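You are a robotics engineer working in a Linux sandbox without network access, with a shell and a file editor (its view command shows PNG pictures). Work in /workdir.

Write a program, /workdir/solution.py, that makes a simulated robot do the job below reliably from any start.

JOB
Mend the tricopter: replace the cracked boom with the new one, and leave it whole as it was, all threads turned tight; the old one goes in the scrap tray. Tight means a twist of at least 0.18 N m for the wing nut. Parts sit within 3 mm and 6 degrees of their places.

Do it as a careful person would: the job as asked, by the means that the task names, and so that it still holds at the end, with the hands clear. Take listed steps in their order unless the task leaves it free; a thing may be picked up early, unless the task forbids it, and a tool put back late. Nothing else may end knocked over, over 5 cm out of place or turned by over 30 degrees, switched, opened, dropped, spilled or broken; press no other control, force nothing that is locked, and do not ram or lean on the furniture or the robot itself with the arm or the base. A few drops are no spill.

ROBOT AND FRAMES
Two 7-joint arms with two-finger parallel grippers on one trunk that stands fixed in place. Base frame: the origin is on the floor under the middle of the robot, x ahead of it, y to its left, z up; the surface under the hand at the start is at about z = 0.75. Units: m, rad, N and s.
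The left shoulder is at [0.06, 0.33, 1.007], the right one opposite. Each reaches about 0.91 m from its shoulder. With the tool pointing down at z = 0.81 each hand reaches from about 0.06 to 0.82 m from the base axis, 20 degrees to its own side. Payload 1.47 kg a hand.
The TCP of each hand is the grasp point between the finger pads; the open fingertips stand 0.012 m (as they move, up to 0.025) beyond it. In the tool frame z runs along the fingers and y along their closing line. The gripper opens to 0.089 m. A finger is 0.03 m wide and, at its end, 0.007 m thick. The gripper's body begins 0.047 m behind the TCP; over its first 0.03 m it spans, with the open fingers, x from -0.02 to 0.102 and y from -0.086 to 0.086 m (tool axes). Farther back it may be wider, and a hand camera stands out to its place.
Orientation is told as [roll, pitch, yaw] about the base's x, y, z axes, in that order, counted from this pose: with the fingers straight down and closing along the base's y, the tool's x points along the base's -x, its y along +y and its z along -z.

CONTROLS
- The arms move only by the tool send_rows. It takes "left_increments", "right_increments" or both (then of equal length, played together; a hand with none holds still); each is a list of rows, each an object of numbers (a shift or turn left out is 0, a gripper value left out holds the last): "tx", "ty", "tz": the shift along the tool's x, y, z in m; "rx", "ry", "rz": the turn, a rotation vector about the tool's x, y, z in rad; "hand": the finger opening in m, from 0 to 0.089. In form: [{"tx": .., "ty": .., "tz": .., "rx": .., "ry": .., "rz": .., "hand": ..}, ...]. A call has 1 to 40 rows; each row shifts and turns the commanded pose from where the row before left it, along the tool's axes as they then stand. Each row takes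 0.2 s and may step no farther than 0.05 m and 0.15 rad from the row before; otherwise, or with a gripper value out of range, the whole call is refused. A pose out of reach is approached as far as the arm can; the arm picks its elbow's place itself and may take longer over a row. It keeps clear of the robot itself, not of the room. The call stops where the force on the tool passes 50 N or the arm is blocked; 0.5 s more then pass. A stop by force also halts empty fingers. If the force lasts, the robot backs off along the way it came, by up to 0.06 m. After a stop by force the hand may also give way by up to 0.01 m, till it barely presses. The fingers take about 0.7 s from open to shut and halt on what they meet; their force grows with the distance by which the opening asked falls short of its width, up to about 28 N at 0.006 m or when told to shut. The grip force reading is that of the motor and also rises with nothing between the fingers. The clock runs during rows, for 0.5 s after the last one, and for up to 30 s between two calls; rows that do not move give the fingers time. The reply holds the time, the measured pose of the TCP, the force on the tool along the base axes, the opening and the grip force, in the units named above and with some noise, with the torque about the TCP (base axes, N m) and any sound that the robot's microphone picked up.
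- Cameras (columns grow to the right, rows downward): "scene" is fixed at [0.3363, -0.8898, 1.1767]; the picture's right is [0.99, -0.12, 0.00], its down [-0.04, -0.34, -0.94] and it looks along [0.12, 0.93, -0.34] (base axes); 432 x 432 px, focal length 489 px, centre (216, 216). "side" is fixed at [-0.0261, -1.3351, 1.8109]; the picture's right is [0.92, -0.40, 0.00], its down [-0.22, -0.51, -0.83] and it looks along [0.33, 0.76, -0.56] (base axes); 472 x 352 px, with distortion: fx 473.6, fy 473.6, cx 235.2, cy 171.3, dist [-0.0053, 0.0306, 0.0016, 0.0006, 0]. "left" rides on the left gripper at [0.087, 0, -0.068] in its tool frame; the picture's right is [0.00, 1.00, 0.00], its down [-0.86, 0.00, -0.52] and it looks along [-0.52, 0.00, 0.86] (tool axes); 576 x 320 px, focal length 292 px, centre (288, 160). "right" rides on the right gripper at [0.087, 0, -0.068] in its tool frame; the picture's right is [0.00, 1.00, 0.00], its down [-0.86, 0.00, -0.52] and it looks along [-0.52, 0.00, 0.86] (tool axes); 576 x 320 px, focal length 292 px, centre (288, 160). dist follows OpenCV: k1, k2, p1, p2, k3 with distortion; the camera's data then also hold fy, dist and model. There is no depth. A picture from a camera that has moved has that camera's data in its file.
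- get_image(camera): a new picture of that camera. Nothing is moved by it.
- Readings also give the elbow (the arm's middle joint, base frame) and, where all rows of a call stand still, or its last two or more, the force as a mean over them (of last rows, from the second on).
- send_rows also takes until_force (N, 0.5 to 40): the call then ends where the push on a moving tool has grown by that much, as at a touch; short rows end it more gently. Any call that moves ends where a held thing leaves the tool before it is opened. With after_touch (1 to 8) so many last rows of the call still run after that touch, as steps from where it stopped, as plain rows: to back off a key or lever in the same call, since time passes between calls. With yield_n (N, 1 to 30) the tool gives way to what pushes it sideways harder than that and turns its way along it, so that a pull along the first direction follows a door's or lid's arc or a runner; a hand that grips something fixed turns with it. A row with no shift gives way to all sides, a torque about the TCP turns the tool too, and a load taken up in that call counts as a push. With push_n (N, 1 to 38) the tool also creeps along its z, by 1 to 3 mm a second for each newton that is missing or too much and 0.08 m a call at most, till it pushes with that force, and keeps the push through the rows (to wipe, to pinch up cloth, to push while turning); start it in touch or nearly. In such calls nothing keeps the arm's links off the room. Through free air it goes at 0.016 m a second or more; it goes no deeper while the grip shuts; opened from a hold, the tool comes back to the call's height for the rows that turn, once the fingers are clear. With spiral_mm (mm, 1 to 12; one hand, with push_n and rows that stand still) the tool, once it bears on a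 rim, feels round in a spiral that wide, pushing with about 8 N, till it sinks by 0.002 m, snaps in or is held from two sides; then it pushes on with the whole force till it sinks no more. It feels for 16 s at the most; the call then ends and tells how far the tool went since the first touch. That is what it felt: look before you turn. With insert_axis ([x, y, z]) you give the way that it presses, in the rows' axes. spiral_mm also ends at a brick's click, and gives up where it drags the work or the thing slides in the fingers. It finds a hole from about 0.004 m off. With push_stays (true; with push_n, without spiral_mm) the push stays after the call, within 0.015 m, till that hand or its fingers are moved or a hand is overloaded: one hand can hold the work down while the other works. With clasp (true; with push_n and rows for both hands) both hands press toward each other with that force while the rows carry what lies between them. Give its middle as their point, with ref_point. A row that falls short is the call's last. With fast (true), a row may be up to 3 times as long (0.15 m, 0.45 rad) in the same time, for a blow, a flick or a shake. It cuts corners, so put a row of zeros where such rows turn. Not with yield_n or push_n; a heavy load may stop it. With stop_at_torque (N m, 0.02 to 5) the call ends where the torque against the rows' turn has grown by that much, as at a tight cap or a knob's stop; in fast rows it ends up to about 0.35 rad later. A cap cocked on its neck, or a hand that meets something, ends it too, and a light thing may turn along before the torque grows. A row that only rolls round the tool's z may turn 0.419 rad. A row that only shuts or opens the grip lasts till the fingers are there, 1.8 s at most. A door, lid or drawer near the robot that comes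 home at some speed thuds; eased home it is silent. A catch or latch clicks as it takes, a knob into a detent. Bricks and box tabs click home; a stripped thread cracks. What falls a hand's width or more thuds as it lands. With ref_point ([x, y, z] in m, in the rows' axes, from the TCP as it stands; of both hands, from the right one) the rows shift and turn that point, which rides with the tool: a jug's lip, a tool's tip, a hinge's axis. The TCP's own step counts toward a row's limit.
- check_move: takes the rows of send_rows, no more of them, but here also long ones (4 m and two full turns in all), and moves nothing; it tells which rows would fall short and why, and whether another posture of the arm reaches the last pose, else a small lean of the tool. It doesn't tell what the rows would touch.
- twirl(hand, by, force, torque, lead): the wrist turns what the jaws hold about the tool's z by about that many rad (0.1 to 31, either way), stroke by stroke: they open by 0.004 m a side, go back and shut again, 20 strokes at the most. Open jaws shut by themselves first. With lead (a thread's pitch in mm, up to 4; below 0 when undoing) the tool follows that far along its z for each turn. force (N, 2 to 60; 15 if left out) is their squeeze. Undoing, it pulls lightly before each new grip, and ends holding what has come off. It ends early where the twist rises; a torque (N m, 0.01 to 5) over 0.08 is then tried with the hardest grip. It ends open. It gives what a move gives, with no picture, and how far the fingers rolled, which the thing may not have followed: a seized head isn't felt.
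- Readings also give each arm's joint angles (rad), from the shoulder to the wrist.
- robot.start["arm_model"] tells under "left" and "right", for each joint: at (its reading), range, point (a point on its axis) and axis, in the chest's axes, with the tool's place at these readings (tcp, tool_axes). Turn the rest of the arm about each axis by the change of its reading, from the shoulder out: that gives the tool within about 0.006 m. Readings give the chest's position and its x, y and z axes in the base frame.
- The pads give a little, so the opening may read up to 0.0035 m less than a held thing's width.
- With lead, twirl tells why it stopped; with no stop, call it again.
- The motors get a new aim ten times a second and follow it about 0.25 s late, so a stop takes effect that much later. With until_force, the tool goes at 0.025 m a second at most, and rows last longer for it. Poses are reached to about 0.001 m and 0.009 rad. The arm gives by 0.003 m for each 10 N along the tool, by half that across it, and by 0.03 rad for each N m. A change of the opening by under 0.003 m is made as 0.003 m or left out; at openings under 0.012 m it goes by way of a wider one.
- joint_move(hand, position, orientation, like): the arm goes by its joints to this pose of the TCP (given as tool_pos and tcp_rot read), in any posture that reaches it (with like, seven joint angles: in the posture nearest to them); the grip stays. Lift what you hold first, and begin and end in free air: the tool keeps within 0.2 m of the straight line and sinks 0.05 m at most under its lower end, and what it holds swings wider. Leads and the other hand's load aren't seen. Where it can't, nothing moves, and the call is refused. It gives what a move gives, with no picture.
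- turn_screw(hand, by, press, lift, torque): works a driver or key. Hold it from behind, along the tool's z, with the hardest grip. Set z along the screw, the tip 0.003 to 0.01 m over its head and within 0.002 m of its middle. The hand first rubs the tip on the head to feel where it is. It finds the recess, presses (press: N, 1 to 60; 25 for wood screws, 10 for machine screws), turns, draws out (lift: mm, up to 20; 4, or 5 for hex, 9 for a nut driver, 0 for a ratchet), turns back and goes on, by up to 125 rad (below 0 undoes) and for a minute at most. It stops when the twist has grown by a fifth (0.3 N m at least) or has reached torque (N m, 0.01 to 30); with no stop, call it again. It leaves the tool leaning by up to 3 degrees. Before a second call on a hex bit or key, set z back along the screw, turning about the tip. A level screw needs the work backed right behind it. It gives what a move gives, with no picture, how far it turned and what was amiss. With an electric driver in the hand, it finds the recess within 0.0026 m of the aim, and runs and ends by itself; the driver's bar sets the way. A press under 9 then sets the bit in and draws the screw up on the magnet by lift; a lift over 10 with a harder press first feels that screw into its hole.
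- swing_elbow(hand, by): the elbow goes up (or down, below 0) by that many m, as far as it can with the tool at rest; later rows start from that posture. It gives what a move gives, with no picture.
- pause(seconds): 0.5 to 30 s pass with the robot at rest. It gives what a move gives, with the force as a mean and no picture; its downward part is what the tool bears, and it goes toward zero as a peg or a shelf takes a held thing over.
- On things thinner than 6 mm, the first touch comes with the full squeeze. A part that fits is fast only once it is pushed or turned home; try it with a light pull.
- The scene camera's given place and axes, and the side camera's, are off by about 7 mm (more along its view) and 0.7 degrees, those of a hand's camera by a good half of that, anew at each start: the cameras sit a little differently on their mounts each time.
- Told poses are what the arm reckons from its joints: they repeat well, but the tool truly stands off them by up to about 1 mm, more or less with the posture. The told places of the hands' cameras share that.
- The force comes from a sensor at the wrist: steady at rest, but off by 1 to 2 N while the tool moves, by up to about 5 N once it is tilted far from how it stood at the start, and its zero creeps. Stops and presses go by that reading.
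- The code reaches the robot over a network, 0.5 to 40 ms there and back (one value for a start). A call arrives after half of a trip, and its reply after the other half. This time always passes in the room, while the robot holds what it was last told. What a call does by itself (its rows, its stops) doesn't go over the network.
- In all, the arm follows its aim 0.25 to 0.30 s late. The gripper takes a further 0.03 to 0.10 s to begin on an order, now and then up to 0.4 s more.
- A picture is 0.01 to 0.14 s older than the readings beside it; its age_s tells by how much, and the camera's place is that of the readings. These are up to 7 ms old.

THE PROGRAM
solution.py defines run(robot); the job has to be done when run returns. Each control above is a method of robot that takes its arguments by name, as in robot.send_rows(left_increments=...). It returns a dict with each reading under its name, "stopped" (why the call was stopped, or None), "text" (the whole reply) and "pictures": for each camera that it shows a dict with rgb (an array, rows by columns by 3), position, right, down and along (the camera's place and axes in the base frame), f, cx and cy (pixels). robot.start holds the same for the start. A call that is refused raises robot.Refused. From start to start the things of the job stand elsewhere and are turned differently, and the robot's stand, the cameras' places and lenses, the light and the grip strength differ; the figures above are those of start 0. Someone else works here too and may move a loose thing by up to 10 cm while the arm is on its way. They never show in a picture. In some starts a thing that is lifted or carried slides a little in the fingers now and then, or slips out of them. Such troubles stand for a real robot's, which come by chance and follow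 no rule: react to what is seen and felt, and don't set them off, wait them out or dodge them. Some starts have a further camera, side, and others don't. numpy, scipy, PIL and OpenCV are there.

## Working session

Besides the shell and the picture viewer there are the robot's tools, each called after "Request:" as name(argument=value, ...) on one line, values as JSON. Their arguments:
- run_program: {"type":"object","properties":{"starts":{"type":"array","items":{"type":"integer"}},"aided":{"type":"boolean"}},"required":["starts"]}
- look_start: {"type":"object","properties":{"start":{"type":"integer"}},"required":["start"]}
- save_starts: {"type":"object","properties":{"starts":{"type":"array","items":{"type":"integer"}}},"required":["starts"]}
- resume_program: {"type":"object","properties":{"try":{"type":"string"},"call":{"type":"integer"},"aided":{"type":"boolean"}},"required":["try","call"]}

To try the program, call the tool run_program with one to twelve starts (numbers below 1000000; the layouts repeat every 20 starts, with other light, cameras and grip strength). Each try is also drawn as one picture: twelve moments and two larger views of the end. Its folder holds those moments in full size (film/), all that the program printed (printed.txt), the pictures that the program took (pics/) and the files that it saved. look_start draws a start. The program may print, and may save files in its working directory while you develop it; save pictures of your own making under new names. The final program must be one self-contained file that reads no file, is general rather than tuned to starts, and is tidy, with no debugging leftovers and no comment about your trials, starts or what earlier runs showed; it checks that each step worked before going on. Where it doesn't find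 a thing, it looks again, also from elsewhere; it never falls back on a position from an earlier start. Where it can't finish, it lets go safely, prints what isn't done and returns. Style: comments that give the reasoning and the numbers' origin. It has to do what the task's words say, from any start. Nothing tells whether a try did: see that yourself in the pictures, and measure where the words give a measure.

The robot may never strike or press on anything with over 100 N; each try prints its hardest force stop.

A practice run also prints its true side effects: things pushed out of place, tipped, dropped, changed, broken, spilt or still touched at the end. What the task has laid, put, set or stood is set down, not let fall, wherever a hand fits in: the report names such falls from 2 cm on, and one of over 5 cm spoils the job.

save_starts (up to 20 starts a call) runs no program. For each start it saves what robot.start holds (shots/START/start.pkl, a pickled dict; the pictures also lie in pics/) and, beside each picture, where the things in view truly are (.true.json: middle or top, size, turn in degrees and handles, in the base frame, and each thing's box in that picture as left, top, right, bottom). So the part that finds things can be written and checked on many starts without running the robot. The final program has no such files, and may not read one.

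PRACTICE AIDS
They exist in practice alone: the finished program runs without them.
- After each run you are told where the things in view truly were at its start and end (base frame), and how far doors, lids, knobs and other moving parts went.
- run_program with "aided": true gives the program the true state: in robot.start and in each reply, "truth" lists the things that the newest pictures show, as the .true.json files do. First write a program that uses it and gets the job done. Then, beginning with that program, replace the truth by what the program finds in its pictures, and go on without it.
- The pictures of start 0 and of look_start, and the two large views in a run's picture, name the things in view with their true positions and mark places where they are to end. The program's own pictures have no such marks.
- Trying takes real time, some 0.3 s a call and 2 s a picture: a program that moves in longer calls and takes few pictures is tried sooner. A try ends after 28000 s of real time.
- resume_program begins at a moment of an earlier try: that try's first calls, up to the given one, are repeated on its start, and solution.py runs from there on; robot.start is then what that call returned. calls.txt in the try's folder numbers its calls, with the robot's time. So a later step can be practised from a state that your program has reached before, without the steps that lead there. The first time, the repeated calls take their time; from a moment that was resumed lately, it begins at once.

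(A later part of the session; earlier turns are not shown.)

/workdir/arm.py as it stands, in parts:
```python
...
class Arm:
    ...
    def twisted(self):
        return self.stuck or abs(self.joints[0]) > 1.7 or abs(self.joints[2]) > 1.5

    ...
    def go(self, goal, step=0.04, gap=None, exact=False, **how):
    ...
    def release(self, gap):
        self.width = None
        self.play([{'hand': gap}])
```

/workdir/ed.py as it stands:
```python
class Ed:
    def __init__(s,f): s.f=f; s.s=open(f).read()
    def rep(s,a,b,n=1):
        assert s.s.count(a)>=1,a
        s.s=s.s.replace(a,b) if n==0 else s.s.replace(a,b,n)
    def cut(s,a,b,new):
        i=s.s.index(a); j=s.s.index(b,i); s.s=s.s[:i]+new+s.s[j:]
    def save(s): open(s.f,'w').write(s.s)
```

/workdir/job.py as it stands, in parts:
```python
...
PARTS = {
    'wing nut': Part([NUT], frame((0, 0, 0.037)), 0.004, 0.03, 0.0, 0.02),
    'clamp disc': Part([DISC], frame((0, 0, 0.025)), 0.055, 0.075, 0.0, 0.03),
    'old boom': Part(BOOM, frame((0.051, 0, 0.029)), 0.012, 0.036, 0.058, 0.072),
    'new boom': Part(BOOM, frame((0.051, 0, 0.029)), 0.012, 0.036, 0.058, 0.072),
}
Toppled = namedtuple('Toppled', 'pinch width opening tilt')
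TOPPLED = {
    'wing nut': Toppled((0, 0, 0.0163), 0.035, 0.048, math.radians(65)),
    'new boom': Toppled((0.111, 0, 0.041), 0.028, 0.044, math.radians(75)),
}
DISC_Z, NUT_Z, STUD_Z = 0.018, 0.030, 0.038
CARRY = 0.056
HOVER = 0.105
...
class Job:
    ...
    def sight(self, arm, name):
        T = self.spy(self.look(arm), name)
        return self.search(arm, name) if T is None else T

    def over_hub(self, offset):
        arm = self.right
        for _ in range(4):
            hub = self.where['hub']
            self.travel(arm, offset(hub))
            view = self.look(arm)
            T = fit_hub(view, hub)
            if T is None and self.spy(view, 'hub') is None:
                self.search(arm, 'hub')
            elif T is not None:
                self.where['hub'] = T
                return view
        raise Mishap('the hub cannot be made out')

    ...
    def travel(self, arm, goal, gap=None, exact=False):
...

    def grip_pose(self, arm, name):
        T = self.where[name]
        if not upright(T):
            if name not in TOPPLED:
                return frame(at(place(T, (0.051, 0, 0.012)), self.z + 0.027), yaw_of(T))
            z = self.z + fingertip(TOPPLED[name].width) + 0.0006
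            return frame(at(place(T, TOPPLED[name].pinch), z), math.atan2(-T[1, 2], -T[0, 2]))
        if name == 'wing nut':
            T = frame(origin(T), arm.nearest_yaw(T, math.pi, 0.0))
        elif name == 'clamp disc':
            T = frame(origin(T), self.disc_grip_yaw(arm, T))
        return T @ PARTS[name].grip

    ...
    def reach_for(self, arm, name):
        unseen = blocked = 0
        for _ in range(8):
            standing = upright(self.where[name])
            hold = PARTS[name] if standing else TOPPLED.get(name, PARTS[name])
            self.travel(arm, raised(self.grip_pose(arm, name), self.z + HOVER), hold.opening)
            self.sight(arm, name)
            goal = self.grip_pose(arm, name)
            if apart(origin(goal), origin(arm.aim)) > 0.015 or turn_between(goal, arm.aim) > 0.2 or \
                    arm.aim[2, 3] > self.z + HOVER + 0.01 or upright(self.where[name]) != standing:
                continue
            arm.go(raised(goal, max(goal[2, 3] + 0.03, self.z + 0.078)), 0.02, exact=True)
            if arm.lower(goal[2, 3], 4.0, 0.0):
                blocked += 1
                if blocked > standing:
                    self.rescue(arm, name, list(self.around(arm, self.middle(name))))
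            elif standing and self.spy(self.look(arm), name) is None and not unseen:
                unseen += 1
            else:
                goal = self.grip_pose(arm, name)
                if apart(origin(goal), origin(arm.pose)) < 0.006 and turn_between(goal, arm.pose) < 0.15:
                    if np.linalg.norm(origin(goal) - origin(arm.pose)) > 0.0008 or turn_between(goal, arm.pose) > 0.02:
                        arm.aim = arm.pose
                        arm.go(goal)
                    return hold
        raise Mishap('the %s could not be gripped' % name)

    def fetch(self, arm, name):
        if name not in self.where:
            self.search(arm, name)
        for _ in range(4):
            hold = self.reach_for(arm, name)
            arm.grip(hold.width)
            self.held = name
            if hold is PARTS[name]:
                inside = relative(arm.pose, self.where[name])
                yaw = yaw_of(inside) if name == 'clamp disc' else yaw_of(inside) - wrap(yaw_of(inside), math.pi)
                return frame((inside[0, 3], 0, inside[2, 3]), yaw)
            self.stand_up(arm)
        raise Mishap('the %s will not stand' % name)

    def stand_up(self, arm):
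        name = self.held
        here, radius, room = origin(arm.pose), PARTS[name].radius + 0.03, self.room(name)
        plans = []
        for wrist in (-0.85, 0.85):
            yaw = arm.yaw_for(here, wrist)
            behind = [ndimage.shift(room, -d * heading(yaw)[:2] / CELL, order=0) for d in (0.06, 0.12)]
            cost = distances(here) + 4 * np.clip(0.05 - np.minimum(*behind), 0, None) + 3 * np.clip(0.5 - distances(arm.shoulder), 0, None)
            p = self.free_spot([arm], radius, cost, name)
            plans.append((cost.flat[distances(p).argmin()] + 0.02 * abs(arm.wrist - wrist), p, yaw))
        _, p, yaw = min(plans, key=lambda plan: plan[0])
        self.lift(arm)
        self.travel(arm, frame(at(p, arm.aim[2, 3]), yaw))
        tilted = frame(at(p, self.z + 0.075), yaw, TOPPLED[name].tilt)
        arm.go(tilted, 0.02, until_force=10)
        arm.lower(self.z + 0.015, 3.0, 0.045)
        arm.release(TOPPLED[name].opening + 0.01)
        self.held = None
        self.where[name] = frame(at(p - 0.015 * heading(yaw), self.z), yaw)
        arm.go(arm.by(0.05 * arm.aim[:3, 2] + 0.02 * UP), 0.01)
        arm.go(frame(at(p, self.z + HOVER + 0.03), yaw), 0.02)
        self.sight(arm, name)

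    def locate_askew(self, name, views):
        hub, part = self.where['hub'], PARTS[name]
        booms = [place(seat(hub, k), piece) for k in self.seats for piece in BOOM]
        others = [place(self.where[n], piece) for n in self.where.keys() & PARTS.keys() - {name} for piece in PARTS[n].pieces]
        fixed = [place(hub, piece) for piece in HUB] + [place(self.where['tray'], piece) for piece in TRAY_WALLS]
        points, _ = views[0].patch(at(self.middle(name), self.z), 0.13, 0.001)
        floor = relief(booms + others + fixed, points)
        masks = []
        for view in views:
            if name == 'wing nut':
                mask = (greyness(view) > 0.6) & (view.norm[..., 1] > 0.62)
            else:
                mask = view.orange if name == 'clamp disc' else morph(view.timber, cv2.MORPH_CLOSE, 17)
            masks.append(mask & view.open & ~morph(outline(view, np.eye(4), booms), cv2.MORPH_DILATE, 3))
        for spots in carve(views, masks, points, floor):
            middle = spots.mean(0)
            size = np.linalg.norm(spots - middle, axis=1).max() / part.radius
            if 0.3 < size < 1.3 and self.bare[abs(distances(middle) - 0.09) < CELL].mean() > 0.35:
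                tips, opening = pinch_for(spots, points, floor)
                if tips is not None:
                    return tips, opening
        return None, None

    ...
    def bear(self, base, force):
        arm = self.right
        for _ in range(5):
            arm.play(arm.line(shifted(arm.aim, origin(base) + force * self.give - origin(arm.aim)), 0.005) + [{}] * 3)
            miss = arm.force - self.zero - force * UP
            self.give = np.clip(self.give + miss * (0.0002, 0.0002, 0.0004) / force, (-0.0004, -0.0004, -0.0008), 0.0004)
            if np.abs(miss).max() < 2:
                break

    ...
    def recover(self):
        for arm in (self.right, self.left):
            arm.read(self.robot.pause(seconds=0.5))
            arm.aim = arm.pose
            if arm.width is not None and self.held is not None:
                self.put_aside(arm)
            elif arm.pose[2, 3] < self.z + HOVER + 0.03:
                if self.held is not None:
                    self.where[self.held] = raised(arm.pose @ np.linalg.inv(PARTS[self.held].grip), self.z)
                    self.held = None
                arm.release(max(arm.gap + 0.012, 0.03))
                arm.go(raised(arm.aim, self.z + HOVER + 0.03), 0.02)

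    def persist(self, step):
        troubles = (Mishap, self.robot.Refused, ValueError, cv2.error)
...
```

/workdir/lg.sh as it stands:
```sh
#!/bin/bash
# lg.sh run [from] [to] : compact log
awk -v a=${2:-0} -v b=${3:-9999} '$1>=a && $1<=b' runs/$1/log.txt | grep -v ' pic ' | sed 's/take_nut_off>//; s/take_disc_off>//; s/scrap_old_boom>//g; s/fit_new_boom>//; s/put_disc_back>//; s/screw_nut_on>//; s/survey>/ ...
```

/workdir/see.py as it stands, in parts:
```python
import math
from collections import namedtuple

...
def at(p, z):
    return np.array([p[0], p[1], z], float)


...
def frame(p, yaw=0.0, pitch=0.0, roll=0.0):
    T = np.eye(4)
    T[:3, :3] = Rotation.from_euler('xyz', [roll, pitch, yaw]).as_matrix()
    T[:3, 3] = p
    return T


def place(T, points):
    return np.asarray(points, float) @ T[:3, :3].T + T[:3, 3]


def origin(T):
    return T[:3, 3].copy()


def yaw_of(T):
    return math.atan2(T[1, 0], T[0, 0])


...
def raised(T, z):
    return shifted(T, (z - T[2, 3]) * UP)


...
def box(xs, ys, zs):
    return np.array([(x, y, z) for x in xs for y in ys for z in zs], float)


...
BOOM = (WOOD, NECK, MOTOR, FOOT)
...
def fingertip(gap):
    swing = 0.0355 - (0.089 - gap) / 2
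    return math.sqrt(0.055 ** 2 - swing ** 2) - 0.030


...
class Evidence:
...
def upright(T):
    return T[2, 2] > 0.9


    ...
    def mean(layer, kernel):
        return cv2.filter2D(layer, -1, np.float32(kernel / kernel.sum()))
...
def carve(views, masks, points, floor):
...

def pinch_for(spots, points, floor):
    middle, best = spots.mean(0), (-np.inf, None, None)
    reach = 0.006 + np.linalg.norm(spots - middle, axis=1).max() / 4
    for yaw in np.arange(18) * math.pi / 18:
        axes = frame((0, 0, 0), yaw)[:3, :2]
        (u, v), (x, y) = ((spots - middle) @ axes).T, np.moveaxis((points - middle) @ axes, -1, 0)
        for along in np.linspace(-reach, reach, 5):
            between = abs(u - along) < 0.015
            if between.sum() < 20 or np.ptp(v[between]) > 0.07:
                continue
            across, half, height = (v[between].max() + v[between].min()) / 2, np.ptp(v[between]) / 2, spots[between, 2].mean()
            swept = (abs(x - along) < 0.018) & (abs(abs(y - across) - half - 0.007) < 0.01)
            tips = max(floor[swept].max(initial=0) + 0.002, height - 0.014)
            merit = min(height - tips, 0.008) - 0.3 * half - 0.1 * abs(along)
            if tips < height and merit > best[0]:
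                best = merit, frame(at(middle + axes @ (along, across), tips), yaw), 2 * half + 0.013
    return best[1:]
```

```bash
cd /workdir && W=210 ./lg.sh 034_start11 296 515 | cut -c1-210 | sed 's/start_nut>fetch>//' | grep -v "check every" | grep -E "stand_up|spy|PRINT|STOP|fetch 1" | head -120; cat runs/034_start11/printed.txt | tail -20; ls runs/034_start11
```

```text
296 438 r stand_up>lift 9 p [0.5365,-0.193,0.8441] y -1.36 q7 -1.471 F [0.0,-0.4,-0.1] T 0.02 g 0.0348 Q [ 0.2 0.3 0.1 2.1 -0. 0.8] 
297 440 r stand_up 5 p [0.5554,-0.2602,0.8433] y -2.014 q7 -0.991 F [0.0,-0.4,0.1] T 0.02 g 0.0348 Q [ 0.1 0.3 -0. 2.1 0. 0.8] 
299 443 r stand_up 9 p [0.5549,-0.2604,0.8264] y -2.012 q7 -2.606 F [0.2,-0.2,0.0] T 0.06 g 0.0348 Q [-0.4 0.4 0.2 2.3 1.5 1. ] 
301 452 r stand_up 40 p [0.5543,-0.2601,0.7752] y -2.014 q7 -2.716 F [0.4,-0.3,0.2] T 0.1 g 0.0348 Q [-0.4 0.5 0.2 2.2 1.5 1. ] STOP stopped in row 40 (right hand): the forc
302 453 r stand_up 1 p [0.5543,-0.2601,0.7752] y -2.014 q7 -2.716 F [0.37,-0.36,0.35] T 0.12 g 0.0581 Q [-0.4 0.5 0.2 2.2 1.5 1. ] 
304 455 r stand_up 7 p [0.5349,-0.3007,0.8163] y -2.016 q7 -2.635 F [0.7,-0.3,0.4] T 0.15 g 0.0581 Q [-0.5 0.4 0.1 2.3 1.4 1.1] 
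305 457 r stand_up 9 p [0.5559,-0.2611,0.8862] y -2.016 q7 -0.976 F [0.4,-0.2,0.1] T 0.04 g 0.0581 Q [ 0.1 0.2 0.1 2. -0. 0.9] 
308 458 spy wing nut (([ 0.5615,-0.2452, 0.7637]),-22.9,(-0.51)) err [-3.5 -9.2] 2.1 tilt 119 z [0.745,0.769]
310 460 spy wing nut (([ 0.5611,-0.2449, 0.7637]),-24.6,(-0.51)) err [-3.9 -8.9] 0.4 tilt 119 z [0.745,0.769]
313 466 r start_nut>fetch 1 p [0.5672,-0.2322,0.7755] y -2.006 q7 -0.901 F [0.49,0.02,0.39] T 0.03 g 0.0348 
314 468 r stand_up>lift 9 p [0.5675,-0.2321,0.8432] y -2.007 q7 -0.915 F [0.5,0.2,0.1] T 0.01 g 0.0348 Q [ 0.1 0.3 0.1 2. -0. 0.8] 
315 469 r stand_up 2 p [0.5548,-0.2602,0.843] y -2.105 q7 -0.878 F [0.2,-0.4,-0.1] T 0.02 g 0.0348 Q [ 0.1 0.3 0.1 2.1 -0. 0.8] 
316 471 r stand_up 9 p [0.5552,-0.2607,0.8254] y -2.103 q7 -2.641 F [0.4,-0.6,0.1] T 0.11 g 0.0348 Q [-0.5 0.4 0.3 2.3 1.6 0.9] 
318 481 r stand_up 40 p [0.5552,-0.2596,0.7753] y -2.103 q7 -2.761 F [0.8,-0.1,0.6] T 0.11 g 0.0348 Q [-0.5 0.5 0.3 2.3 1.6 0.9] STOP stopped in row 40 (right hand): the forc
319 482 r stand_up 1 p [0.5552,-0.2595,0.7753] y -2.103 q7 -2.761 F [0.53,-0.21,0.39] T 0.07 g 0.0581 Q [-0.5 0.5 0.3 2.3 1.6 0.9] 
321 484 r stand_up 7 p [0.5315,-0.2992,0.8163] y -2.105 q7 -2.669 F [0.7,-0.6,0.6] T 0.15 g 0.0581 Q [-0.6 0.4 0.3 2.4 1.5 1. ] 
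322 487 r stand_up 9 p [0.5551,-0.2617,0.8853] y -2.105 q7 -0.864 F [0.5,0.2,0.4] T 0.02 g 0.0581 Q [-0.1 0.2 0.2 2.1 -0.1 0.9] 
324 487 spy wing nut (([ 0.5639,-0.2458, 0.7637]),-28.6,(-0.51)) err [-4.1 -8.8] 2.4 tilt 119 z [0.745,0.769]
326 489 spy wing nut (([ 0.564 ,-0.2454, 0.7637]),-30.0,(-0.51)) err [-4. -8.4] 1.0 tilt 119 z [0.745,0.769]
330 494 r start_nut>fetch 1 p [0.5711,-0.2331,0.7765] y -2.096 q7 -0.763 F [0.38,-0.06,0.5] T 0.03 g 0.0348 
331 497 r stand_up>lift 9 p [0.5709,-0.233,0.8446] y -2.096 q7 -0.792 F [0.3,0.2,0.3] T 0.01 g 0.0348 Q [-0. 0.3 0.2 2. -0.1 0.8] 
332 498 r stand_up 2 p [0.5544,-0.2595,0.8445] y -2.105 q7 -0.843 F [0.3,-0.3,0.5] T 0.02 g 0.0348 Q [-0.1 0.3 0.2 2.1 -0.1 0.8] 
333 500 r stand_up 9 p [0.5546,-0.2596,0.8267] y -2.105 q7 -2.639 F [0.8,-0.3,0.2] T 0.15 g 0.0348 Q [-0.7 0.4 0.5 2.3 1.6 0.9] 
335 510 r stand_up 40 p [0.5544,-0.2594,0.7764] y -2.103 q7 -2.758 F [0.5,-0.4,1.9] T 0.16 g 0.0348 Q [-0.3 0.5 0.1 2.3 1.7 1. ] STOP stopped in row 40 (right hand): the forc
336 511 r stand_up 1 p [0.5544,-0.2594,0.7763] y -2.103 q7 -2.758 F [0.63,-0.37,0.7] T 0.15 g 0.0581 Q [-0.3 0.5 0.1 2.3 1.7 1. ] 
338 513 r stand_up 7 p [0.5316,-0.2989,0.8176] y -2.105 q7 -2.672 F [1.0,-0.4,0.3] T 0.16 g 0.0581 Q [-0.4 0.4 0. 2.4 1.6 1.1] 
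339 515 r stand_up 9 p [0.5564,-0.261,0.8854] y -2.107 q7 -0.892 F [0.7,-0.2,-0.1] T 0.02 g 0.0581 Q [ 0.1 0.2 0. 2. -0. 0.9] 
341 516 spy wing nut (([ 0.5615,-0.2431, 0.7587]),-35.1,(0.0)) err [-6.5 -7.1] -4.1 tilt 119 z [0.745,0.769]
343 517 spy wing nut (([ 0.5625,-0.2421, 0.7587]),-35.1,(0.0)) err [-5.5 -6.1] -4.1 tilt 119 z [0.745,0.769]
346 522 r start_nut>fetch 1 p [0.572,-0.2288,0.7759] y -2.183 q7 -0.75 F [0.31,0.22,0.49] T 0.02 g 0.0353 
347 525 r stand_up>lift 9 p [0.5727,-0.2293,0.8436] y -2.183 q7 -0.754 F [0.3,0.0,-0.2] T 0.03 g 0.0353 Q [ 0.2 0.3 0. 2. -0. 0.8] 
348 526 r stand_up 2 p [0.5552,-0.2595,0.8435] y -2.093 q7 -0.899 F [0.5,0.1,0.0] T 0.02 g 0.0353 Q [ 0.1 0.3 0. 2.1 -0. 0.8] 
349 528 r stand_up 9 p [0.5559,-0.2602,0.8257] y -2.099 q7 -2.632 F [0.7,-0.6,0.4] T 0.15 g 0.0353 Q [-0.5 0.4 0.3 2.3 1.6 1. ] 
351 537 r stand_up 40 p [0.5554,-0.2605,0.7787] y -2.098 q7 -2.745 F [0.8,-0.4,0.2] T 0.15 g 0.0353 Q [-0.5 0.5 0.3 2.3 1.6 0.9] STOP stopped in row 39 (right hand): the forc
352 538 r stand_up 1 p [0.5554,-0.2605,0.7787] y -2.098 q7 -2.745 F [0.77,-0.4,0.4] T 0.13 g 0.0581 Q [-0.5 0.5 0.3 2.3 1.6 0.9] 
354 540 r stand_up 7 p [0.5328,-0.3,0.8196] y -2.098 q7 -2.655 F [1.2,-0.1,0.5] T 0.16 g 0.0581 Q [-0.6 0.4 0.2 2.4 1.5 1. ] 
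355 543 r stand_up 9 p [0.5551,-0.26,0.8858] y -2.098 q7 -0.874 F [0.3,0.1,0.4] T 0.03 g 0.0581 Q [-0. 0.2 0.2 2.1 -0. 0.9] 
357 543 spy wing nut (([ 0.5648,-0.2485, 0.7587]),-24.6,(0.0)) err [-3.2 -8.5] 4.4 tilt 119 z [0.745,0.769]
357 543 PRINT Trying again: the wing nut will not stand
363 548 spy wing nut (([ 0.5658,-0.2475, 0.7587]),-22.3,(0.0)) err [-2.2 -7.5] 6.7 tilt 119 z [0.745,0.769]
366 553 r start_nut>fetch 1 p [0.5721,-0.2329,0.7757] y -1.958 q7 -0.897 F [0.44,-0.02,0.3] T 0.02 g 0.0355 
367 556 r stand_up>lift 9 p [0.5717,-0.233,0.8438] y -1.958 q7 -0.927 F [0.4,-0.1,-0.2] T 0.03 g 0.0355 Q [-0. 0.3 0.2 2. -0.1 0.8] 
368 557 r stand_up 2 p [0.5551,-0.2604,0.8437] y -2.1 q7 -0.85 F [0.3,-0.2,0.1] T 0.03 g 0.0355 Q [-0. 0.3 0.2 2.1 -0.1 0.8] 
369 559 r stand_up 9 p [0.555,-0.2599,0.8265] y -2.106 q7 -2.634 F [0.6,-0.4,0.3] T 0.11 g 0.0355 Q [-0.7 0.4 0.5 2.3 1.6 0.9] 
371 568 r stand_up 40 p [0.5553,-0.2611,0.778] y -2.108 q7 -2.751 F [0.8,-0.7,0.2] T 0.17 g 0.0355 Q [-0.6 0.5 0.4 2.3 1.6 0.8] STOP stopped in row 40 (right hand): the forc
372 569 r stand_up 1 p [0.5553,-0.261,0.7781] y -2.108 q7 -2.751 F [0.79,-0.4,0.44] T 0.14 g 0.0581 Q [-0.6 0.5 0.4 2.3 1.6 0.8] 
374 571 r stand_up 7 p [0.5316,-0.2988,0.8197] y -2.108 q7 -2.649 F [1.1,-0.5,0.1] T 0.18 g 0.0581 Q [-0.7 0.4 0.4 2.4 1.5 1. ] 
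375 574 r stand_up 9 p [0.554,-0.2594,0.8864] y -2.103 q7 -0.836 F [0.3,-0.4,0.1] T 0.02 g 0.0581 Q [-0.2 0.2 0.3 2.1 -0.1 0.9] 
379 575 spy wing nut (([ 0.5609,-0.2463, 0.7637]),-35.4,(-0.51)) err [-6.1 -8.3] -0.4 tilt 119 z [0.745,0.769]
381 576 spy wing nut (([ 0.5614,-0.2458, 0.7637]),-35.4,(-0.51)) err [-5.6 -7.8] -0.4 tilt 119 z [0.745,0.769]
385 582 r start_nut>fetch 1 p [0.569,-0.2346,0.7758] y -2.187 q7 -0.623 F [0.36,-0.08,0.32] T 0.03 g 0.0348 
386 584 r stand_up>lift 9 p [0.5694,-0.235,0.844] y -2.187 q7 -0.668 F [0.4,-0.1,-0.5] T 0.02 g 0.0348 Q [-0.1 0.3 0.3 2. -0.1 0.8] 
387 585 r stand_up 2 p [0.5545,-0.2598,0.8438] y -2.107 q7 -0.806 F [0.4,0.4,0.3] T 0.02 g 0.0348 Q [-0.2 0.3 0.3 2.1 -0.1 0.8] 
388 587 r stand_up 9 p [0.5551,-0.2604,0.826] y -2.105 q7 -2.639 F [1.0,0.1,0.6] T 0.14 g 0.0348 Q [-1. 0.5 0.8 2.3 1.5 0.7] 
390 598 r stand_up 40 p [0.5545,-0.2602,0.7746] y -2.108 q7 -2.756 F [1.1,-0.3,0.4] T 0.17 g 0.0348 Q [-0.2 0.5 -0. 2.3 1.7 1.1] STOP stopped in row 40 (right hand): the forc
391 599 r stand_up 1 p [0.5545,-0.2601,0.7746] y -2.107 q7 -2.756 F [0.87,-0.34,0.25] T 0.14 g 0.0581 Q [-0.2 0.5 -0. 2.3 1.7 1.1] 
393 601 r stand_up 7 p [0.5309,-0.2991,0.8154] y -2.107 q7 -2.679 F [0.7,-0.3,0.2] T 0.11 g 0.0581 Q [-0.3 0.4 -0.1 2.4 1.6 1.1] 
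395 603 r stand_up 9 p [0.5557,-0.2602,0.8861] y -2.108 q7 -0.909 F [0.2,0.1,0.4] T 0.01 g 0.0581 Q [ 0.2 0.2 -0.1 2. 0. 0.9] 
397 604 spy wing nut (([ 0.5634,-0.2458, 0.7637]),-27.7,(-0.51)) err [-3.6 -8.8] 2.3 tilt 119 z [0.745,0.769]
399 605 spy wing nut (([ 0.5629,-0.245 , 0.7637]),-30.0,(-0.51)) err [-4.1 -8. ] -0.0 tilt 119 z [0.745,0.769]
402 610 r start_nut>fetch 1 p [0.5695,-0.233,0.7757] y -2.093 q7 -0.881 F [0.22,0.16,0.38] T 0.02 g 0.0348 
403 612 r stand_up>lift 9 p [0.5694,-0.2332,0.844] y -2.093 q7 -0.873 F [0.0,0.0,0.1] T 0.02 g 0.0348 Q [ 0.2 0.3 -0. 2. 0. 0.8] 
404 613 r stand_up 2 p [0.555,-0.2604,0.8439] y -2.101 q7 -0.916 F [0.6,-0.6,-0.5] T 0.03 g 0.0348 Q [ 0.2 0.3 -0.1 2.1 0. 0.8] 
405 616 r stand_up 9 p [0.5553,-0.2601,0.827] y -2.101 q7 -2.639 F [0.7,-0.2,-0.1] T 0.13 g 0.0348 Q [-0.4 0.4 0.2 2.3 1.6 1. ] 
407 625 r stand_up 40 p [0.5553,-0.2602,0.776] y -2.105 q7 -2.758 F [0.8,-0.7,0.4] T 0.15 g 0.0348 Q [-0.4 0.5 0.2 2.3 1.7 1. ] STOP stopped in row 40 (right hand): the forc
408 627 r stand_up 1 p [0.5553,-0.2602,0.776] y -2.105 q7 -2.758 F [0.67,-0.58,0.21] T 0.14 g 0.0581 Q [-0.4 0.5 0.2 2.3 1.7 1. ] 
410 628 r stand_up 7 p [0.5321,-0.2995,0.8171] y -2.105 q7 -2.67 F [0.5,-0.5,0.0] T 0.11 g 0.0581 Q [-0.4 0.4 0.1 2.4 1.5 1.1] 
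411 631 r stand_up 9 p [0.5553,-0.2599,0.8858] y -2.1 q7 -0.883 F [0.3,0.3,0.1] T 0.03 g 0.0581 Q [ 0.1 0.2 0.1 2. -0. 0.9] 
413 632 spy wing nut (([ 0.5648,-0.2449, 0.7637]),-27.7,(-0.51)) err [-4.2 -8.9] 2.3 tilt 119 z [0.745,0.769]
415 633 spy wing nut (([ 0.5648,-0.2447, 0.7637]),-27.7,(-0.51)) err [-4.2 -8.7] 2.3 tilt 119 z [0.745,0.769]
418 638 r start_nut>fetch 1 p [0.5704,-0.2321,0.776] y -2.053 q7 -0.85 F [0.29,-0.13,0.37] T 0.02 g 0.0348 
419 640 r stand_up>lift 9 p [0.5707,-0.2322,0.8437] y -2.053 q7 -0.866 F [0.6,-0.3,-0.3] T 0.02 g 0.0348 Q [ 0.1 0.3 0.1 2. -0. 0.8] 
420 642 r stand_up 2 p [0.5544,-0.2603,0.8438] y -2.103 q7 -0.873 F [0.4,0.1,-0.2] T 0.02 g 0.0348 Q [ 0.1 0.3 0.1 2.1 -0. 0.8] 
421 644 r stand_up 9 p [0.5554,-0.2601,0.8255] y -2.103 q7 -2.635 F [0.5,-0.5,-0.2] T 0.12 g 0.0348 Q [-0.5 0.4 0.3 2.3 1.6 0.9] 
423 653 r stand_up 40 p [0.5549,-0.2603,0.7746] y -2.103 q7 -2.758 F [0.8,-0.6,0.7] T 0.2 g 0.0348 Q [-0.5 0.5 0.3 2.3 1.6 0.9] 
424 654 r stand_up 8 p [0.5549,-0.2605,0.7745] y -2.101 q7 -2.759 F [0.8,-0.6,0.5] T 0.15 g 0.0348 Q [-0.5 0.5 0.3 2.3 1.6 0.9] STOP stopped in row 3 (right hand): the force
425 655 r stand_up 1 p [0.5549,-0.2605,0.7745] y -2.103 q7 -2.759 F [0.98,-0.45,0.34] T 0.18 g 0.0581 Q [-0.5 0.5 0.3 2.3 1.6 0.9] 
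427 657 r stand_up 7 p [0.531,-0.2993,0.8156] y -2.103 q7 -2.665 F [0.6,-0.5,0.0] T 0.13 g 0.0581 Q [-0.6 0.4 0.3 2.4 1.5 1. ] 
428 660 r stand_up 9 p [0.5548,-0.2593,0.886] y -2.103 q7 -0.852 F [0.5,-0.3,0.2] T 0.03 g 0.0581 Q [-0.1 0.2 0.2 2. -0.1 0.9] 
430 660 spy wing nut (([ 0.5635,-0.2454, 0.7637]),-30.3,(-0.51)) err [-4.5 -8.4] -0.3 tilt 119 z [0.745,0.769]
430 660 PRINT Trying again: the wing nut will not stand
437 665 spy wing nut (([ 0.5643,-0.2451, 0.7637]),-26.0,(-0.51)) err [-3.7 -8.1] 4.0 tilt 119 z [0.745,0.769]
442 672 r start_nut>fetch 1 p [0.5705,-0.2334,0.7764] y -2.026 q7 -0.827 F [0.35,-0.19,0.58] T 0.03 g 0.0353 
443 674 r stand_up>lift 9 p [0.5706,-0.2332,0.8438] y -2.026 q7 -0.859 F [0.7,0.1,-0.2] T 0.02 g 0.0353 Q [-0. 0.3 0.2 2. -0.1 0.8] 
444 675 r stand_up 2 p [0.5556,-0.2607,0.8439] y -2.105 q7 -0.845 F [0.4,-0.1,-0.2] T 0.03 g 0.0353 Q [-0.1 0.3 0.2 2.1 -0.1 0.8] 
445 678 r stand_up 9 p [0.5551,-0.2605,0.8258] y -2.117 q7 -2.63 F [0.8,-0.5,-0.1] T 0.16 g 0.0353 Q [-0.7 0.4 0.5 2.3 1.5 0.9] 
447 687 r stand_up 40 p [0.555,-0.2604,0.7746] y -2.114 q7 -2.754 F [0.6,-0.5,0.5] T 0.15 g 0.0353 Q [-0.5 0.5 0.2 2.3 1.6 0.9] 
448 688 r stand_up 9 p [0.5549,-0.2604,0.7745] y -2.114 q7 -2.754 F [0.7,-0.1,-0.2] T 0.1 g 0.0353 Q [-0.5 0.5 0.2 2.3 1.6 0.9] STOP stopped in row 3 (right hand): the force
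449 689 r stand_up 1 p [0.5549,-0.2603,0.7745] y -2.114 q7 -2.754 F [0.82,-0.19,-0.03] T 0.14 g 0.0581 Q [-0.5 0.5 0.2 2.3 1.6 0.9] 
451 691 r stand_up 7 p [0.5319,-0.2996,0.8162] y -2.114 q7 -2.662 F [0.7,-0.2,-0.1] T 0.12 g 0.0581 Q [-0.5 0.4 0.2 2.4 1.5 1. ] 
452 694 r stand_up 9 p [0.5554,-0.2599,0.8867] y -2.105 q7 -0.866 F [0.5,0.1,0.1] T 0.01 g 0.0581 Q [-0. 0.2 0.2 2. -0. 0.9] 
454 695 spy wing nut (([ 0.563 ,-0.2451, 0.7637]),-30.3,(-0.51)) err [-5. -8.1] 0.7 tilt 119 z [0.745,0.769]
456 697 spy wing nut (([ 0.5635,-0.2453, 0.7637]),-26.0,(-0.51)) err [-4.5 -8.3] 5.0 tilt 119 z [0.745,0.769]
461 704 r start_nut>fetch 1 p [0.5694,-0.2329,0.7763] y -2.026 q7 -0.843 F [0.49,-0.09,0.18] T 0.03 g 0.0353 
462 706 r stand_up>lift 9 p [0.5694,-0.2324,0.8439] y -2.028 q7 -0.867 F [0.7,0.0,-0.1] T 0.01 g 0.0353 Q [ 0. 0.3 0.2 2. -0.1 0.8] 
463 707 r stand_up 2 p [0.5537,-0.2598,0.844] y -2.107 q7 -0.848 F [0.4,0.1,0.0] T 0.01 g 0.0353 Q [-0. 0.3 0.2 2.1 -0.1 0.8] 
464 710 r stand_up 9 p [0.5548,-0.2598,0.8264] y -2.108 q7 -2.639 F [0.8,-0.2,-0.3] T 0.13 g 0.0353 Q [-0.6 0.4 0.4 2.3 1.6 0.9] 
466 719 r stand_up 40 p [0.5544,-0.2604,0.7757] y -2.108 q7 -2.765 F [0.8,-0.5,0.2] T 0.15 g 0.0353 Q [-0.6 0.5 0.4 2.3 1.6 0.9] 
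467 720 r stand_up 10 p [0.5548,-0.2603,0.7749] y -2.109 q7 -2.766 F [0.7,-0.7,0.2] T 0.15 g 0.0353 Q [-0.6 0.6 0.4 2.3 1.6 0.9] STOP stopped in row 3 (right hand): the force
468 721 r stand_up 1 p [0.5548,-0.2603,0.7749] y -2.109 q7 -2.766 F [0.71,-0.69,0.31] T 0.12 g 0.0581 Q [-0.6 0.6 0.4 2.3 1.6 0.9] 
470 723 r stand_up 7 p [0.5306,-0.2985,0.8162] y -2.11 q7 -2.667 F [0.8,-0.5,0.1] T 0.13 g 0.0581 Q [-0.7 0.4 0.4 2.4 1.5 1. ] 
471 725 r stand_up 9 p [0.5543,-0.26,0.8859] y -2.107 q7 -0.838 F [0.7,0.1,0.3] T 0.03 g 0.0581 Q [-0.2 0.2 0.3 2.1 -0.1 0.9] 
473 726 spy wing nut (([ 0.5623,-0.2453, 0.7637]),-30.9,(-0.51)) err [-4.7 -8.3] 1.1 tilt 119 z [0.745,0.769]
475 728 spy wing nut (([ 0.5623,-0.2451, 0.7637]),-31.5,(-0.51)) err [-4.7 -8.1] 0.5 tilt 119 z [0.745,0.769]
480 734 r start_nut>fetch 1 p [0.5696,-0.2331,0.7763] y -2.123 q7 -0.695 F [0.53,0.12,-0.23] T 0.02 g 0.0348 
481 736 r stand_up>lift 9 p [0.5695,-0.2328,0.8441] y -2.123 q7 -0.738 F [0.6,-0.3,0.3] T 0.01 g 0.0348 Q [-0.1 0.3 0.3 2. -0.1 0.8] 
482 737 r stand_up 2 p [0.5544,-0.2597,0.8435] y -2.109 q7 -0.813 F [0.4,-0.2,-0.4] T 0.02 g 0.0348 Q [-0.2 0.3 0.3 2.1 -0.1 0.8] 
483 739 r stand_up 9 p [0.5547,-0.2593,0.8302] y -2.107 q7 -2.356 F [1.1,-0.6,0.7] T 0.16 g 0.024 Q [-0.8 0.3 0.7 2.3 1.4 0.6] STOP stopped in row 8 (right hand): the held 
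483 739 PRINT Trying again: it slipped out of the fingers
490 750 spy wing nut (([ 0.5858,-0.2093, 0.7507]),150.6,(1.0)) err [-0.2 -1.3] 0.6 tilt 0 z [0.75,0.771]
493 754 spy wing nut (([ 0.5871,-0.208 , 0.7507]),150.6,(1.0)) err [ 1.1 -0. ] 0.6 tilt 0 z [0.75,0.771]
496 758 spy wing nut (([ 0.5876,-0.2078, 0.7507]),151.1,(1.0)) err [1.6 0.2] 1.1 tilt 0 z [0.75,0.771]
498 760 r start_nut>fetch 1 p [0.5878,-0.208,0.7879] y 2.637 q7 -2.15 F [0.6,0.04,0.43] T 0.02 g 0.0041 
505 769 PRINT Trying again: the right hand cannot reach there
510 778 r recover>put_aside>park>set_down 24 p [0.5455,-0.2402,0.7876] y 1.672 q7 -1.173 F [0.4,-0.4,1.0] T 0.03 g 0.0041 STOP stopped in row 23 (right hand): the forc
513 781 spy wing nut (([ 0.5457,-0.2398, 0.7507]),96.9,(1.0)) err [ 0.7 -0.8] 0.9 tilt 0 z [0.75,0.771]
514 782 PRINT Not done: screw the wing nut on; turn the clamp disc as it was; tighten the wing nut; check the tricopter
Trying again: it slipped out of the fingers (injected)
Trying again: it slipped out of the fingers
Trying again: it slipped out of the fingers
Trying again: the wing nut will not stand
Trying again: the wing nut will not stand
Trying again: it slipped out of the fingers
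Trying again: the right hand cannot reach there
Not done: screw the wing nut on; turn the clamp disc as it was; tighten the wing nut; check the tricopter
calls.txt
film
film.png
log.txt
pics
printed.txt
rec.json
solution.py
```

```bash
cd /workdir && for d in runs/0[2-3]*; do [ -f $d/log.txt ] && { s=$(grep "spy wing nut" $d/log.txt | grep -o "tilt [0-9]*" | awk '{print $2}' | uniq | tr '\n' ' '); case "$s" in "0 "|"") ;; *) echo "$d: $s  standups $(grep -c 'stand_up>lift' $d/log.txt)";; esac; }; done
```

```text
runs/027_start24: 90   standups 0
runs/027_start36: 90   standups 0
runs/030_start24: 90 0   standups 1
runs/031_start36: 90 0   standups 1
runs/032_start23: 0 90   standups 0
runs/033_start23: 90 0   standups 1
runs/034_start11: 75 119 0   standups 11
```

```bash
cd /workdir && W=230 ./lg.sh 034_start11 480 515 | sed 's/start_nut>fetch>//'
```

```text
480 734 r start_nut>fetch 1 p [0.5696,-0.2331,0.7763] y -2.123 q7 -0.695 F [0.53,0.12,-0.23] T 0.02 g 0.0348 
481 736 r stand_up>lift 9 p [0.5695,-0.2328,0.8441] y -2.123 q7 -0.738 F [0.6,-0.3,0.3] T 0.01 g 0.0348 Q [-0.1 0.3 0.3 2. -0.1 0.8] 
482 737 r stand_up 2 p [0.5544,-0.2597,0.8435] y -2.109 q7 -0.813 F [0.4,-0.2,-0.4] T 0.02 g 0.0348 Q [-0.2 0.3 0.3 2.1 -0.1 0.8] 
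483 739 r stand_up 9 p [0.5547,-0.2593,0.8302] y -2.107 q7 -2.356 F [1.1,-0.6,0.7] T 0.16 g 0.024 Q [-0.8 0.3 0.7 2.3 1.4 0.6] STOP stopped in row 8 (right hand): the held 
483 739 PRINT Trying again: it slipped out of the fingers
485 741 r recover 1 p [0.5548,-0.2594,0.8304] y -2.109 q7 -2.351 F [0.56,-0.15,0.15] T 0.1 g 0.036 
486 742 r recover 3 p [0.5537,-0.2594,0.8853] y -2.108 q7 -2.19 F [0.4,-0.2,0.0] T 0.07 g 0.036 
488 749 r reach_for 24 p [0.5629,-0.2451,0.8564] y 1.037 q7 -0.511 F [0.2,0.3,0.0] T 0.02 g 0.048 
490 750 spy wing nut (([ 0.5858,-0.2093, 0.7507]),150.6,(1.0)) err [-0.2 -1.3] 0.6 tilt 0 z [0.75,0.771]
491 753 r reach_for 12 p [0.5856,-0.2093,0.8561] y 2.629 q7 -2.0 F [0.4,-0.2,0.4] T 0.02 g 0.03 
493 754 spy wing nut (([ 0.5871,-0.208 , 0.7507]),150.6,(1.0)) err [ 1.1 -0. ] 0.6 tilt 0 z [0.75,0.771]
494 755 r reach_for 2 p [0.587,-0.208,0.8294] y 2.629 q7 -2.194 F [0.5,-0.1,0.2] T 0.04 g 0.03 
495 758 r reach_for 10 p [0.5867,-0.2079,0.7877] y 2.629 q7 -2.14 F [0.7,0.1,0.4] T 0.02 g 0.03 
496 758 spy wing nut (([ 0.5876,-0.2078, 0.7507]),151.1,(1.0)) err [1.6 0.2] 1.1 tilt 0 z [0.75,0.771]
497 759 r reach_for 1 p [0.5878,-0.208,0.7879] y 2.637 q7 -2.15 F [0.6,0.0,0.6] T 0.02 g 0.03 
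498 760 r start_nut>fetch 1 p [0.5878,-0.208,0.7879] y 2.637 q7 -2.15 F [0.6,0.04,0.43] T 0.02 g 0.0041 
498 760 inside wing nut [ 0.3524 0. -37.1581] 6.158268339717665e-17
499 762 r start_nut>lift 8 p [0.5877,-0.2083,0.844] y 2.637 q7 -2.161 F [0.5,-0.2,-0.2] T 0.02 g 0.0041 
500 764 r start_nut>over_hub 28 p [0.61,-0.1835,0.8435] y 1.815 q7 -1.442 F [0.7,-0.2,-0.1] T 0.02 g 0.0041 
502 766 r start_nut>over_hub 22 p [0.6117,-0.1814,0.846] y 1.745 q7 -1.36 F [0.5,-0.3,0.2] T 0.03 g 0.0041 
504 768 r start_nut>over_hub 22 p [0.6119,-0.1791,0.8468] y 1.674 q7 -1.262 F [0.1,0.0,0.6] T 0.02 g 0.0041 
505 769 PRINT Trying again: the right hand cannot reach there
507 771 r recover>put_aside>lift 1 p [0.6107,-0.1789,0.8433] y 1.674 q7 -1.244 F [0.6,0.1,0.1] T 0.02 g 0.0041 
508 772 r recover>put_aside>park 4 p [0.5451,-0.2397,0.844] y 1.672 q7 -1.117 F [0.2,0.0,0.6] T 0.02 g 0.0041 
510 778 r recover>put_aside>park>set_down 24 p [0.5455,-0.2402,0.7876] y 1.672 q7 -1.173 F [0.4,-0.4,1.0] T 0.03 g 0.0041 STOP stopped in row 23 (right hand): the forc
511 779 r recover>put_aside>park>set_down 1 p [0.5455,-0.2402,0.7875] y 1.672 q7 -1.173 F [0.33,-0.15,0.63] T 0.02 g 0.03 
512 781 r recover>put_aside>park 4 p [0.5454,-0.2401,0.8564] y 1.672 q7 -1.197 F [0.2,0.0,0.2] T 0.01 g 0.03 
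513 781 spy wing nut (([ 0.5457,-0.2398, 0.7507]),96.9,(1.0)) err [ 0.7 -0.8] 0.9 tilt 0 z [0.75,0.771]
514 782 PRINT Not done: screw the wing nut on; turn the clamp disc as it was; tighten the wing nut; check the tricopter
515 783 r finish>withdraw 2 p [0.5453,-0.2399,0.8761] y 1.672 q7 -1.204 F [0.4,0.1,0.1] T 0.01 g 0.03 
```

```bash
cd /workdir && cp see.py see_v5.py && cp job.py job_v5.py && cp arm.py arm_v5.py && cat > x3.py <<'EOF'
from ed import Ed
e=Ed('see.py')
e.rep("import math\n","import itertools\nimport math\n")
e.rep('''def pinch_for(spots''','''def sticks_in(bodies):
    bodies = [body for body in bodies if len(body) > 150]
    for pieces in [*itertools.combinations(bodies, 2), *zip(bodies)]:
        spots = np.vstack(pieces)
        middle = spots.mean(0)
        spread, axes = np.linalg.eigh(np.cov(spots.T))
        along = (spots - middle) @ axes[:, 2]
        off_line = max(np.linalg.norm((piece.mean(0) - middle) @ axes[:, :2]) for piece in pieces)
        if spread[1] < 0.008 ** 2 and off_line < 0.005 and 0.04 < np.ptp(along) < 0.16:
            yield middle + box((-0.005, 0.005), (-0.005, 0.005), np.arange(along.min(), along.max(), 0.002)) @ axes.T


def pinch_for(spots''')
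e.save()
e=Ed('job.py')
e.rep("""        for spots in carve(views, masks, points, floor):
""","""        bodies = carve(views, masks, points, floor)
        for spots in sticks_in(bodies) if part.pieces is BOOM else bodies:
""")
e.rep("""    'wing nut': Toppled((0, 0, 0.0163), 0.035, 0.048, math.radians(65)),
    'new boom': Toppled((0.111, 0, 0.041), 0.028, 0.044, math.radians(75)),
}
""","""    'wing nut': Toppled((0, 0, 0.0163), 0.035, 0.048, math.radians(65)),
    'new boom': Toppled((0.111, 0, 0.041), 0.028, 0.044, math.radians(75)),
}
NUT_ON_WINGS = Toppled((0, 0, 0.024), 0.035, 0.048, math.radians(32))
""")
e.rep("""    def grip_pose(self, arm, name):
        T = self.where[name]
        if not upright(T):
            if name not in TOPPLED:
                return frame(at(place(T, (0.051, 0, 0.012)), self.z + 0.027), yaw_of(T))
            z = self.z + fingertip(TOPPLED[name].width) + 0.0006
            return frame(at(place(T, TOPPLED[name].pinch), z), math.atan2(-T[1, 2], -T[0, 2]))
""","""    def hold_for(self, name):
        T = self.where[name]
        if name == 'wing nut' and T[2, 2] < -0.3:
            return NUT_ON_WINGS
        return PARTS[name] if upright(T) else TOPPLED.get(name, PARTS[name])

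    def grip_pose(self, arm, name):
        T, hold = self.where[name], self.hold_for(name)
        if hold is not PARTS[name]:
            z = self.z + fingertip(hold.width) + 0.0006
            return frame(at(place(T, hold.pinch), z), math.atan2(-T[1, 2], -T[0, 2]))
        if not upright(T):
            return frame(at(place(T, (0.051, 0, 0.012)), self.z + 0.027), yaw_of(T))
""")
e.rep("""            standing = upright(self.where[name])
            hold = PARTS[name] if standing else TOPPLED.get(name, PARTS[name])
            self.travel(arm, raised(self.grip_pose(arm, name), self.z + HOVER), hold.opening)
            self.sight(arm, name)
            goal = self.grip_pose(arm, name)
""","""            standing = upright(self.where[name])
            self.travel(arm, raised(self.grip_pose(arm, name), self.z + HOVER), self.hold_for(name).opening)
            self.sight(arm, name)
            goal = self.grip_pose(arm, name)
""")
e.rep("""                        arm.go(goal)
                    return hold
""","""                        arm.go(goal)
                    return self.hold_for(name)
""")
e.rep("for _ in range(4):\n            hold = self.reach_for","for _ in range(5):\n            hold = self.reach_for")
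e.rep("self.stand_up(arm)","self.stand_up(arm, hold)")
e.rep("def stand_up(self, arm):","def stand_up(self, arm, hold):")
e.rep("yaw, TOPPLED[name].tilt)","yaw, hold.tilt)")
e.rep("arm.release(TOPPLED[name].opening + 0.01)","arm.release(hold.opening + 0.01)")
e.rep("""                arm.go(raised(arm.aim, self.z + HOVER + 0.03), 0.02)

    def persist""","""                arm.go(frame(at(origin(arm.aim), self.z + HOVER + 0.03), yaw_of(arm.aim)), 0.02)

    def persist""")
e.save()
e=Ed('arm.py')
e.rep("abs(self.joints[2]) > 1.5","abs(self.joints[2]) > 1.5 or abs(self.joints[4]) > 1.5")
e.save()
EOF
python3 x3.py; for r in 034_start0 034_start5 034_start10 034_start8 034_start4 034_start11; do echo $r; grep -E "pic .*around" runs/$r/log.txt | awk '{print $1}' | tr '\n' ' '; echo; done
```

```text
034_start0
155 158 161 168 175 182 189 196 203 210 219 226 233 240 247 254 261 268 277 284 297 304 311 318 325 
034_start5
152 155 158 161 177 180 183 
034_start10
138 141 144 147 161 164 167 170 184 187 190 193 229 232 235 238 297 300 303 306 320 323 326 333 336 339 342 400 403 406 409 423 426 429 432 445 448 451 458 461 464 467 484 691 694 697 700 
034_start8
130 133 136 139 157 357 360 363 366 
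034_start4
255 258 261 264 
034_start11
107 110 113 116 133 134 135 177 
```

```bash
cd /workdir && python3 a24.py "[('034_start5',161,'old boom',{1,2}),('034_start10',147,'old boom',{1,2}),('034_start10',170,'old boom',{1,2}),('034_start10',193,'old boom',{1,2}),('034_start10',306,'old boom',{1,2}),('034_start0',161,'old boom',{1,2}),('034_start4',264,'new boom',{1,2}),('034_start8',139,'clamp disc',{0,1,2}),('034_start11',116,'wing nut',{0,1,2})]"
```

```text
034_start5 [152, 155, 158, 161] old boom (array([ 0.5118, -0.0671,  0.7653]), 80, np.float64(0.027), array([ 0.5138, -0.0552,  0.7761])) [([0.527, -0.034, 0.775], -92.0)] 0.4
034_start10 [138, 141, 144, 147] old boom None [([0.595, 0.034, 0.785], -153.0)] 0.3
034_start10 [161, 164, 167, 170] old boom None [([0.593, 0.033, 0.784], -152.0)] 0.3
034_start10 [184, 187, 190, 193] old boom None [([0.591, 0.036, 0.784], -150.0)] 0.4
034_start10 [297, 300, 303, 306] old boom None [([0.591, 0.036, 0.784], -150.0)] 0.3
034_start0 [155, 158, 161] old boom None [([0.39, -0.037, 0.77], -159.0)] 0.3
034_start4 [255, 258, 261, 264] new boom None [([0.659, -0.328, 0.765], 128.0)] 0.4
034_start8 [130, 133, 136, 139] clamp disc None [([0.623, -0.11, 0.76], -120.0)] 0.3
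034_start11 [107, 110, 113, 116] wing nut (array([ 0.6121, -0.1703,  0.7573]), 50, np.float64(0.024), array([ 0.6198, -0.1613,  0.7705])) [([0.618, -0.162, 0.767], 76.0)] 0.4
```

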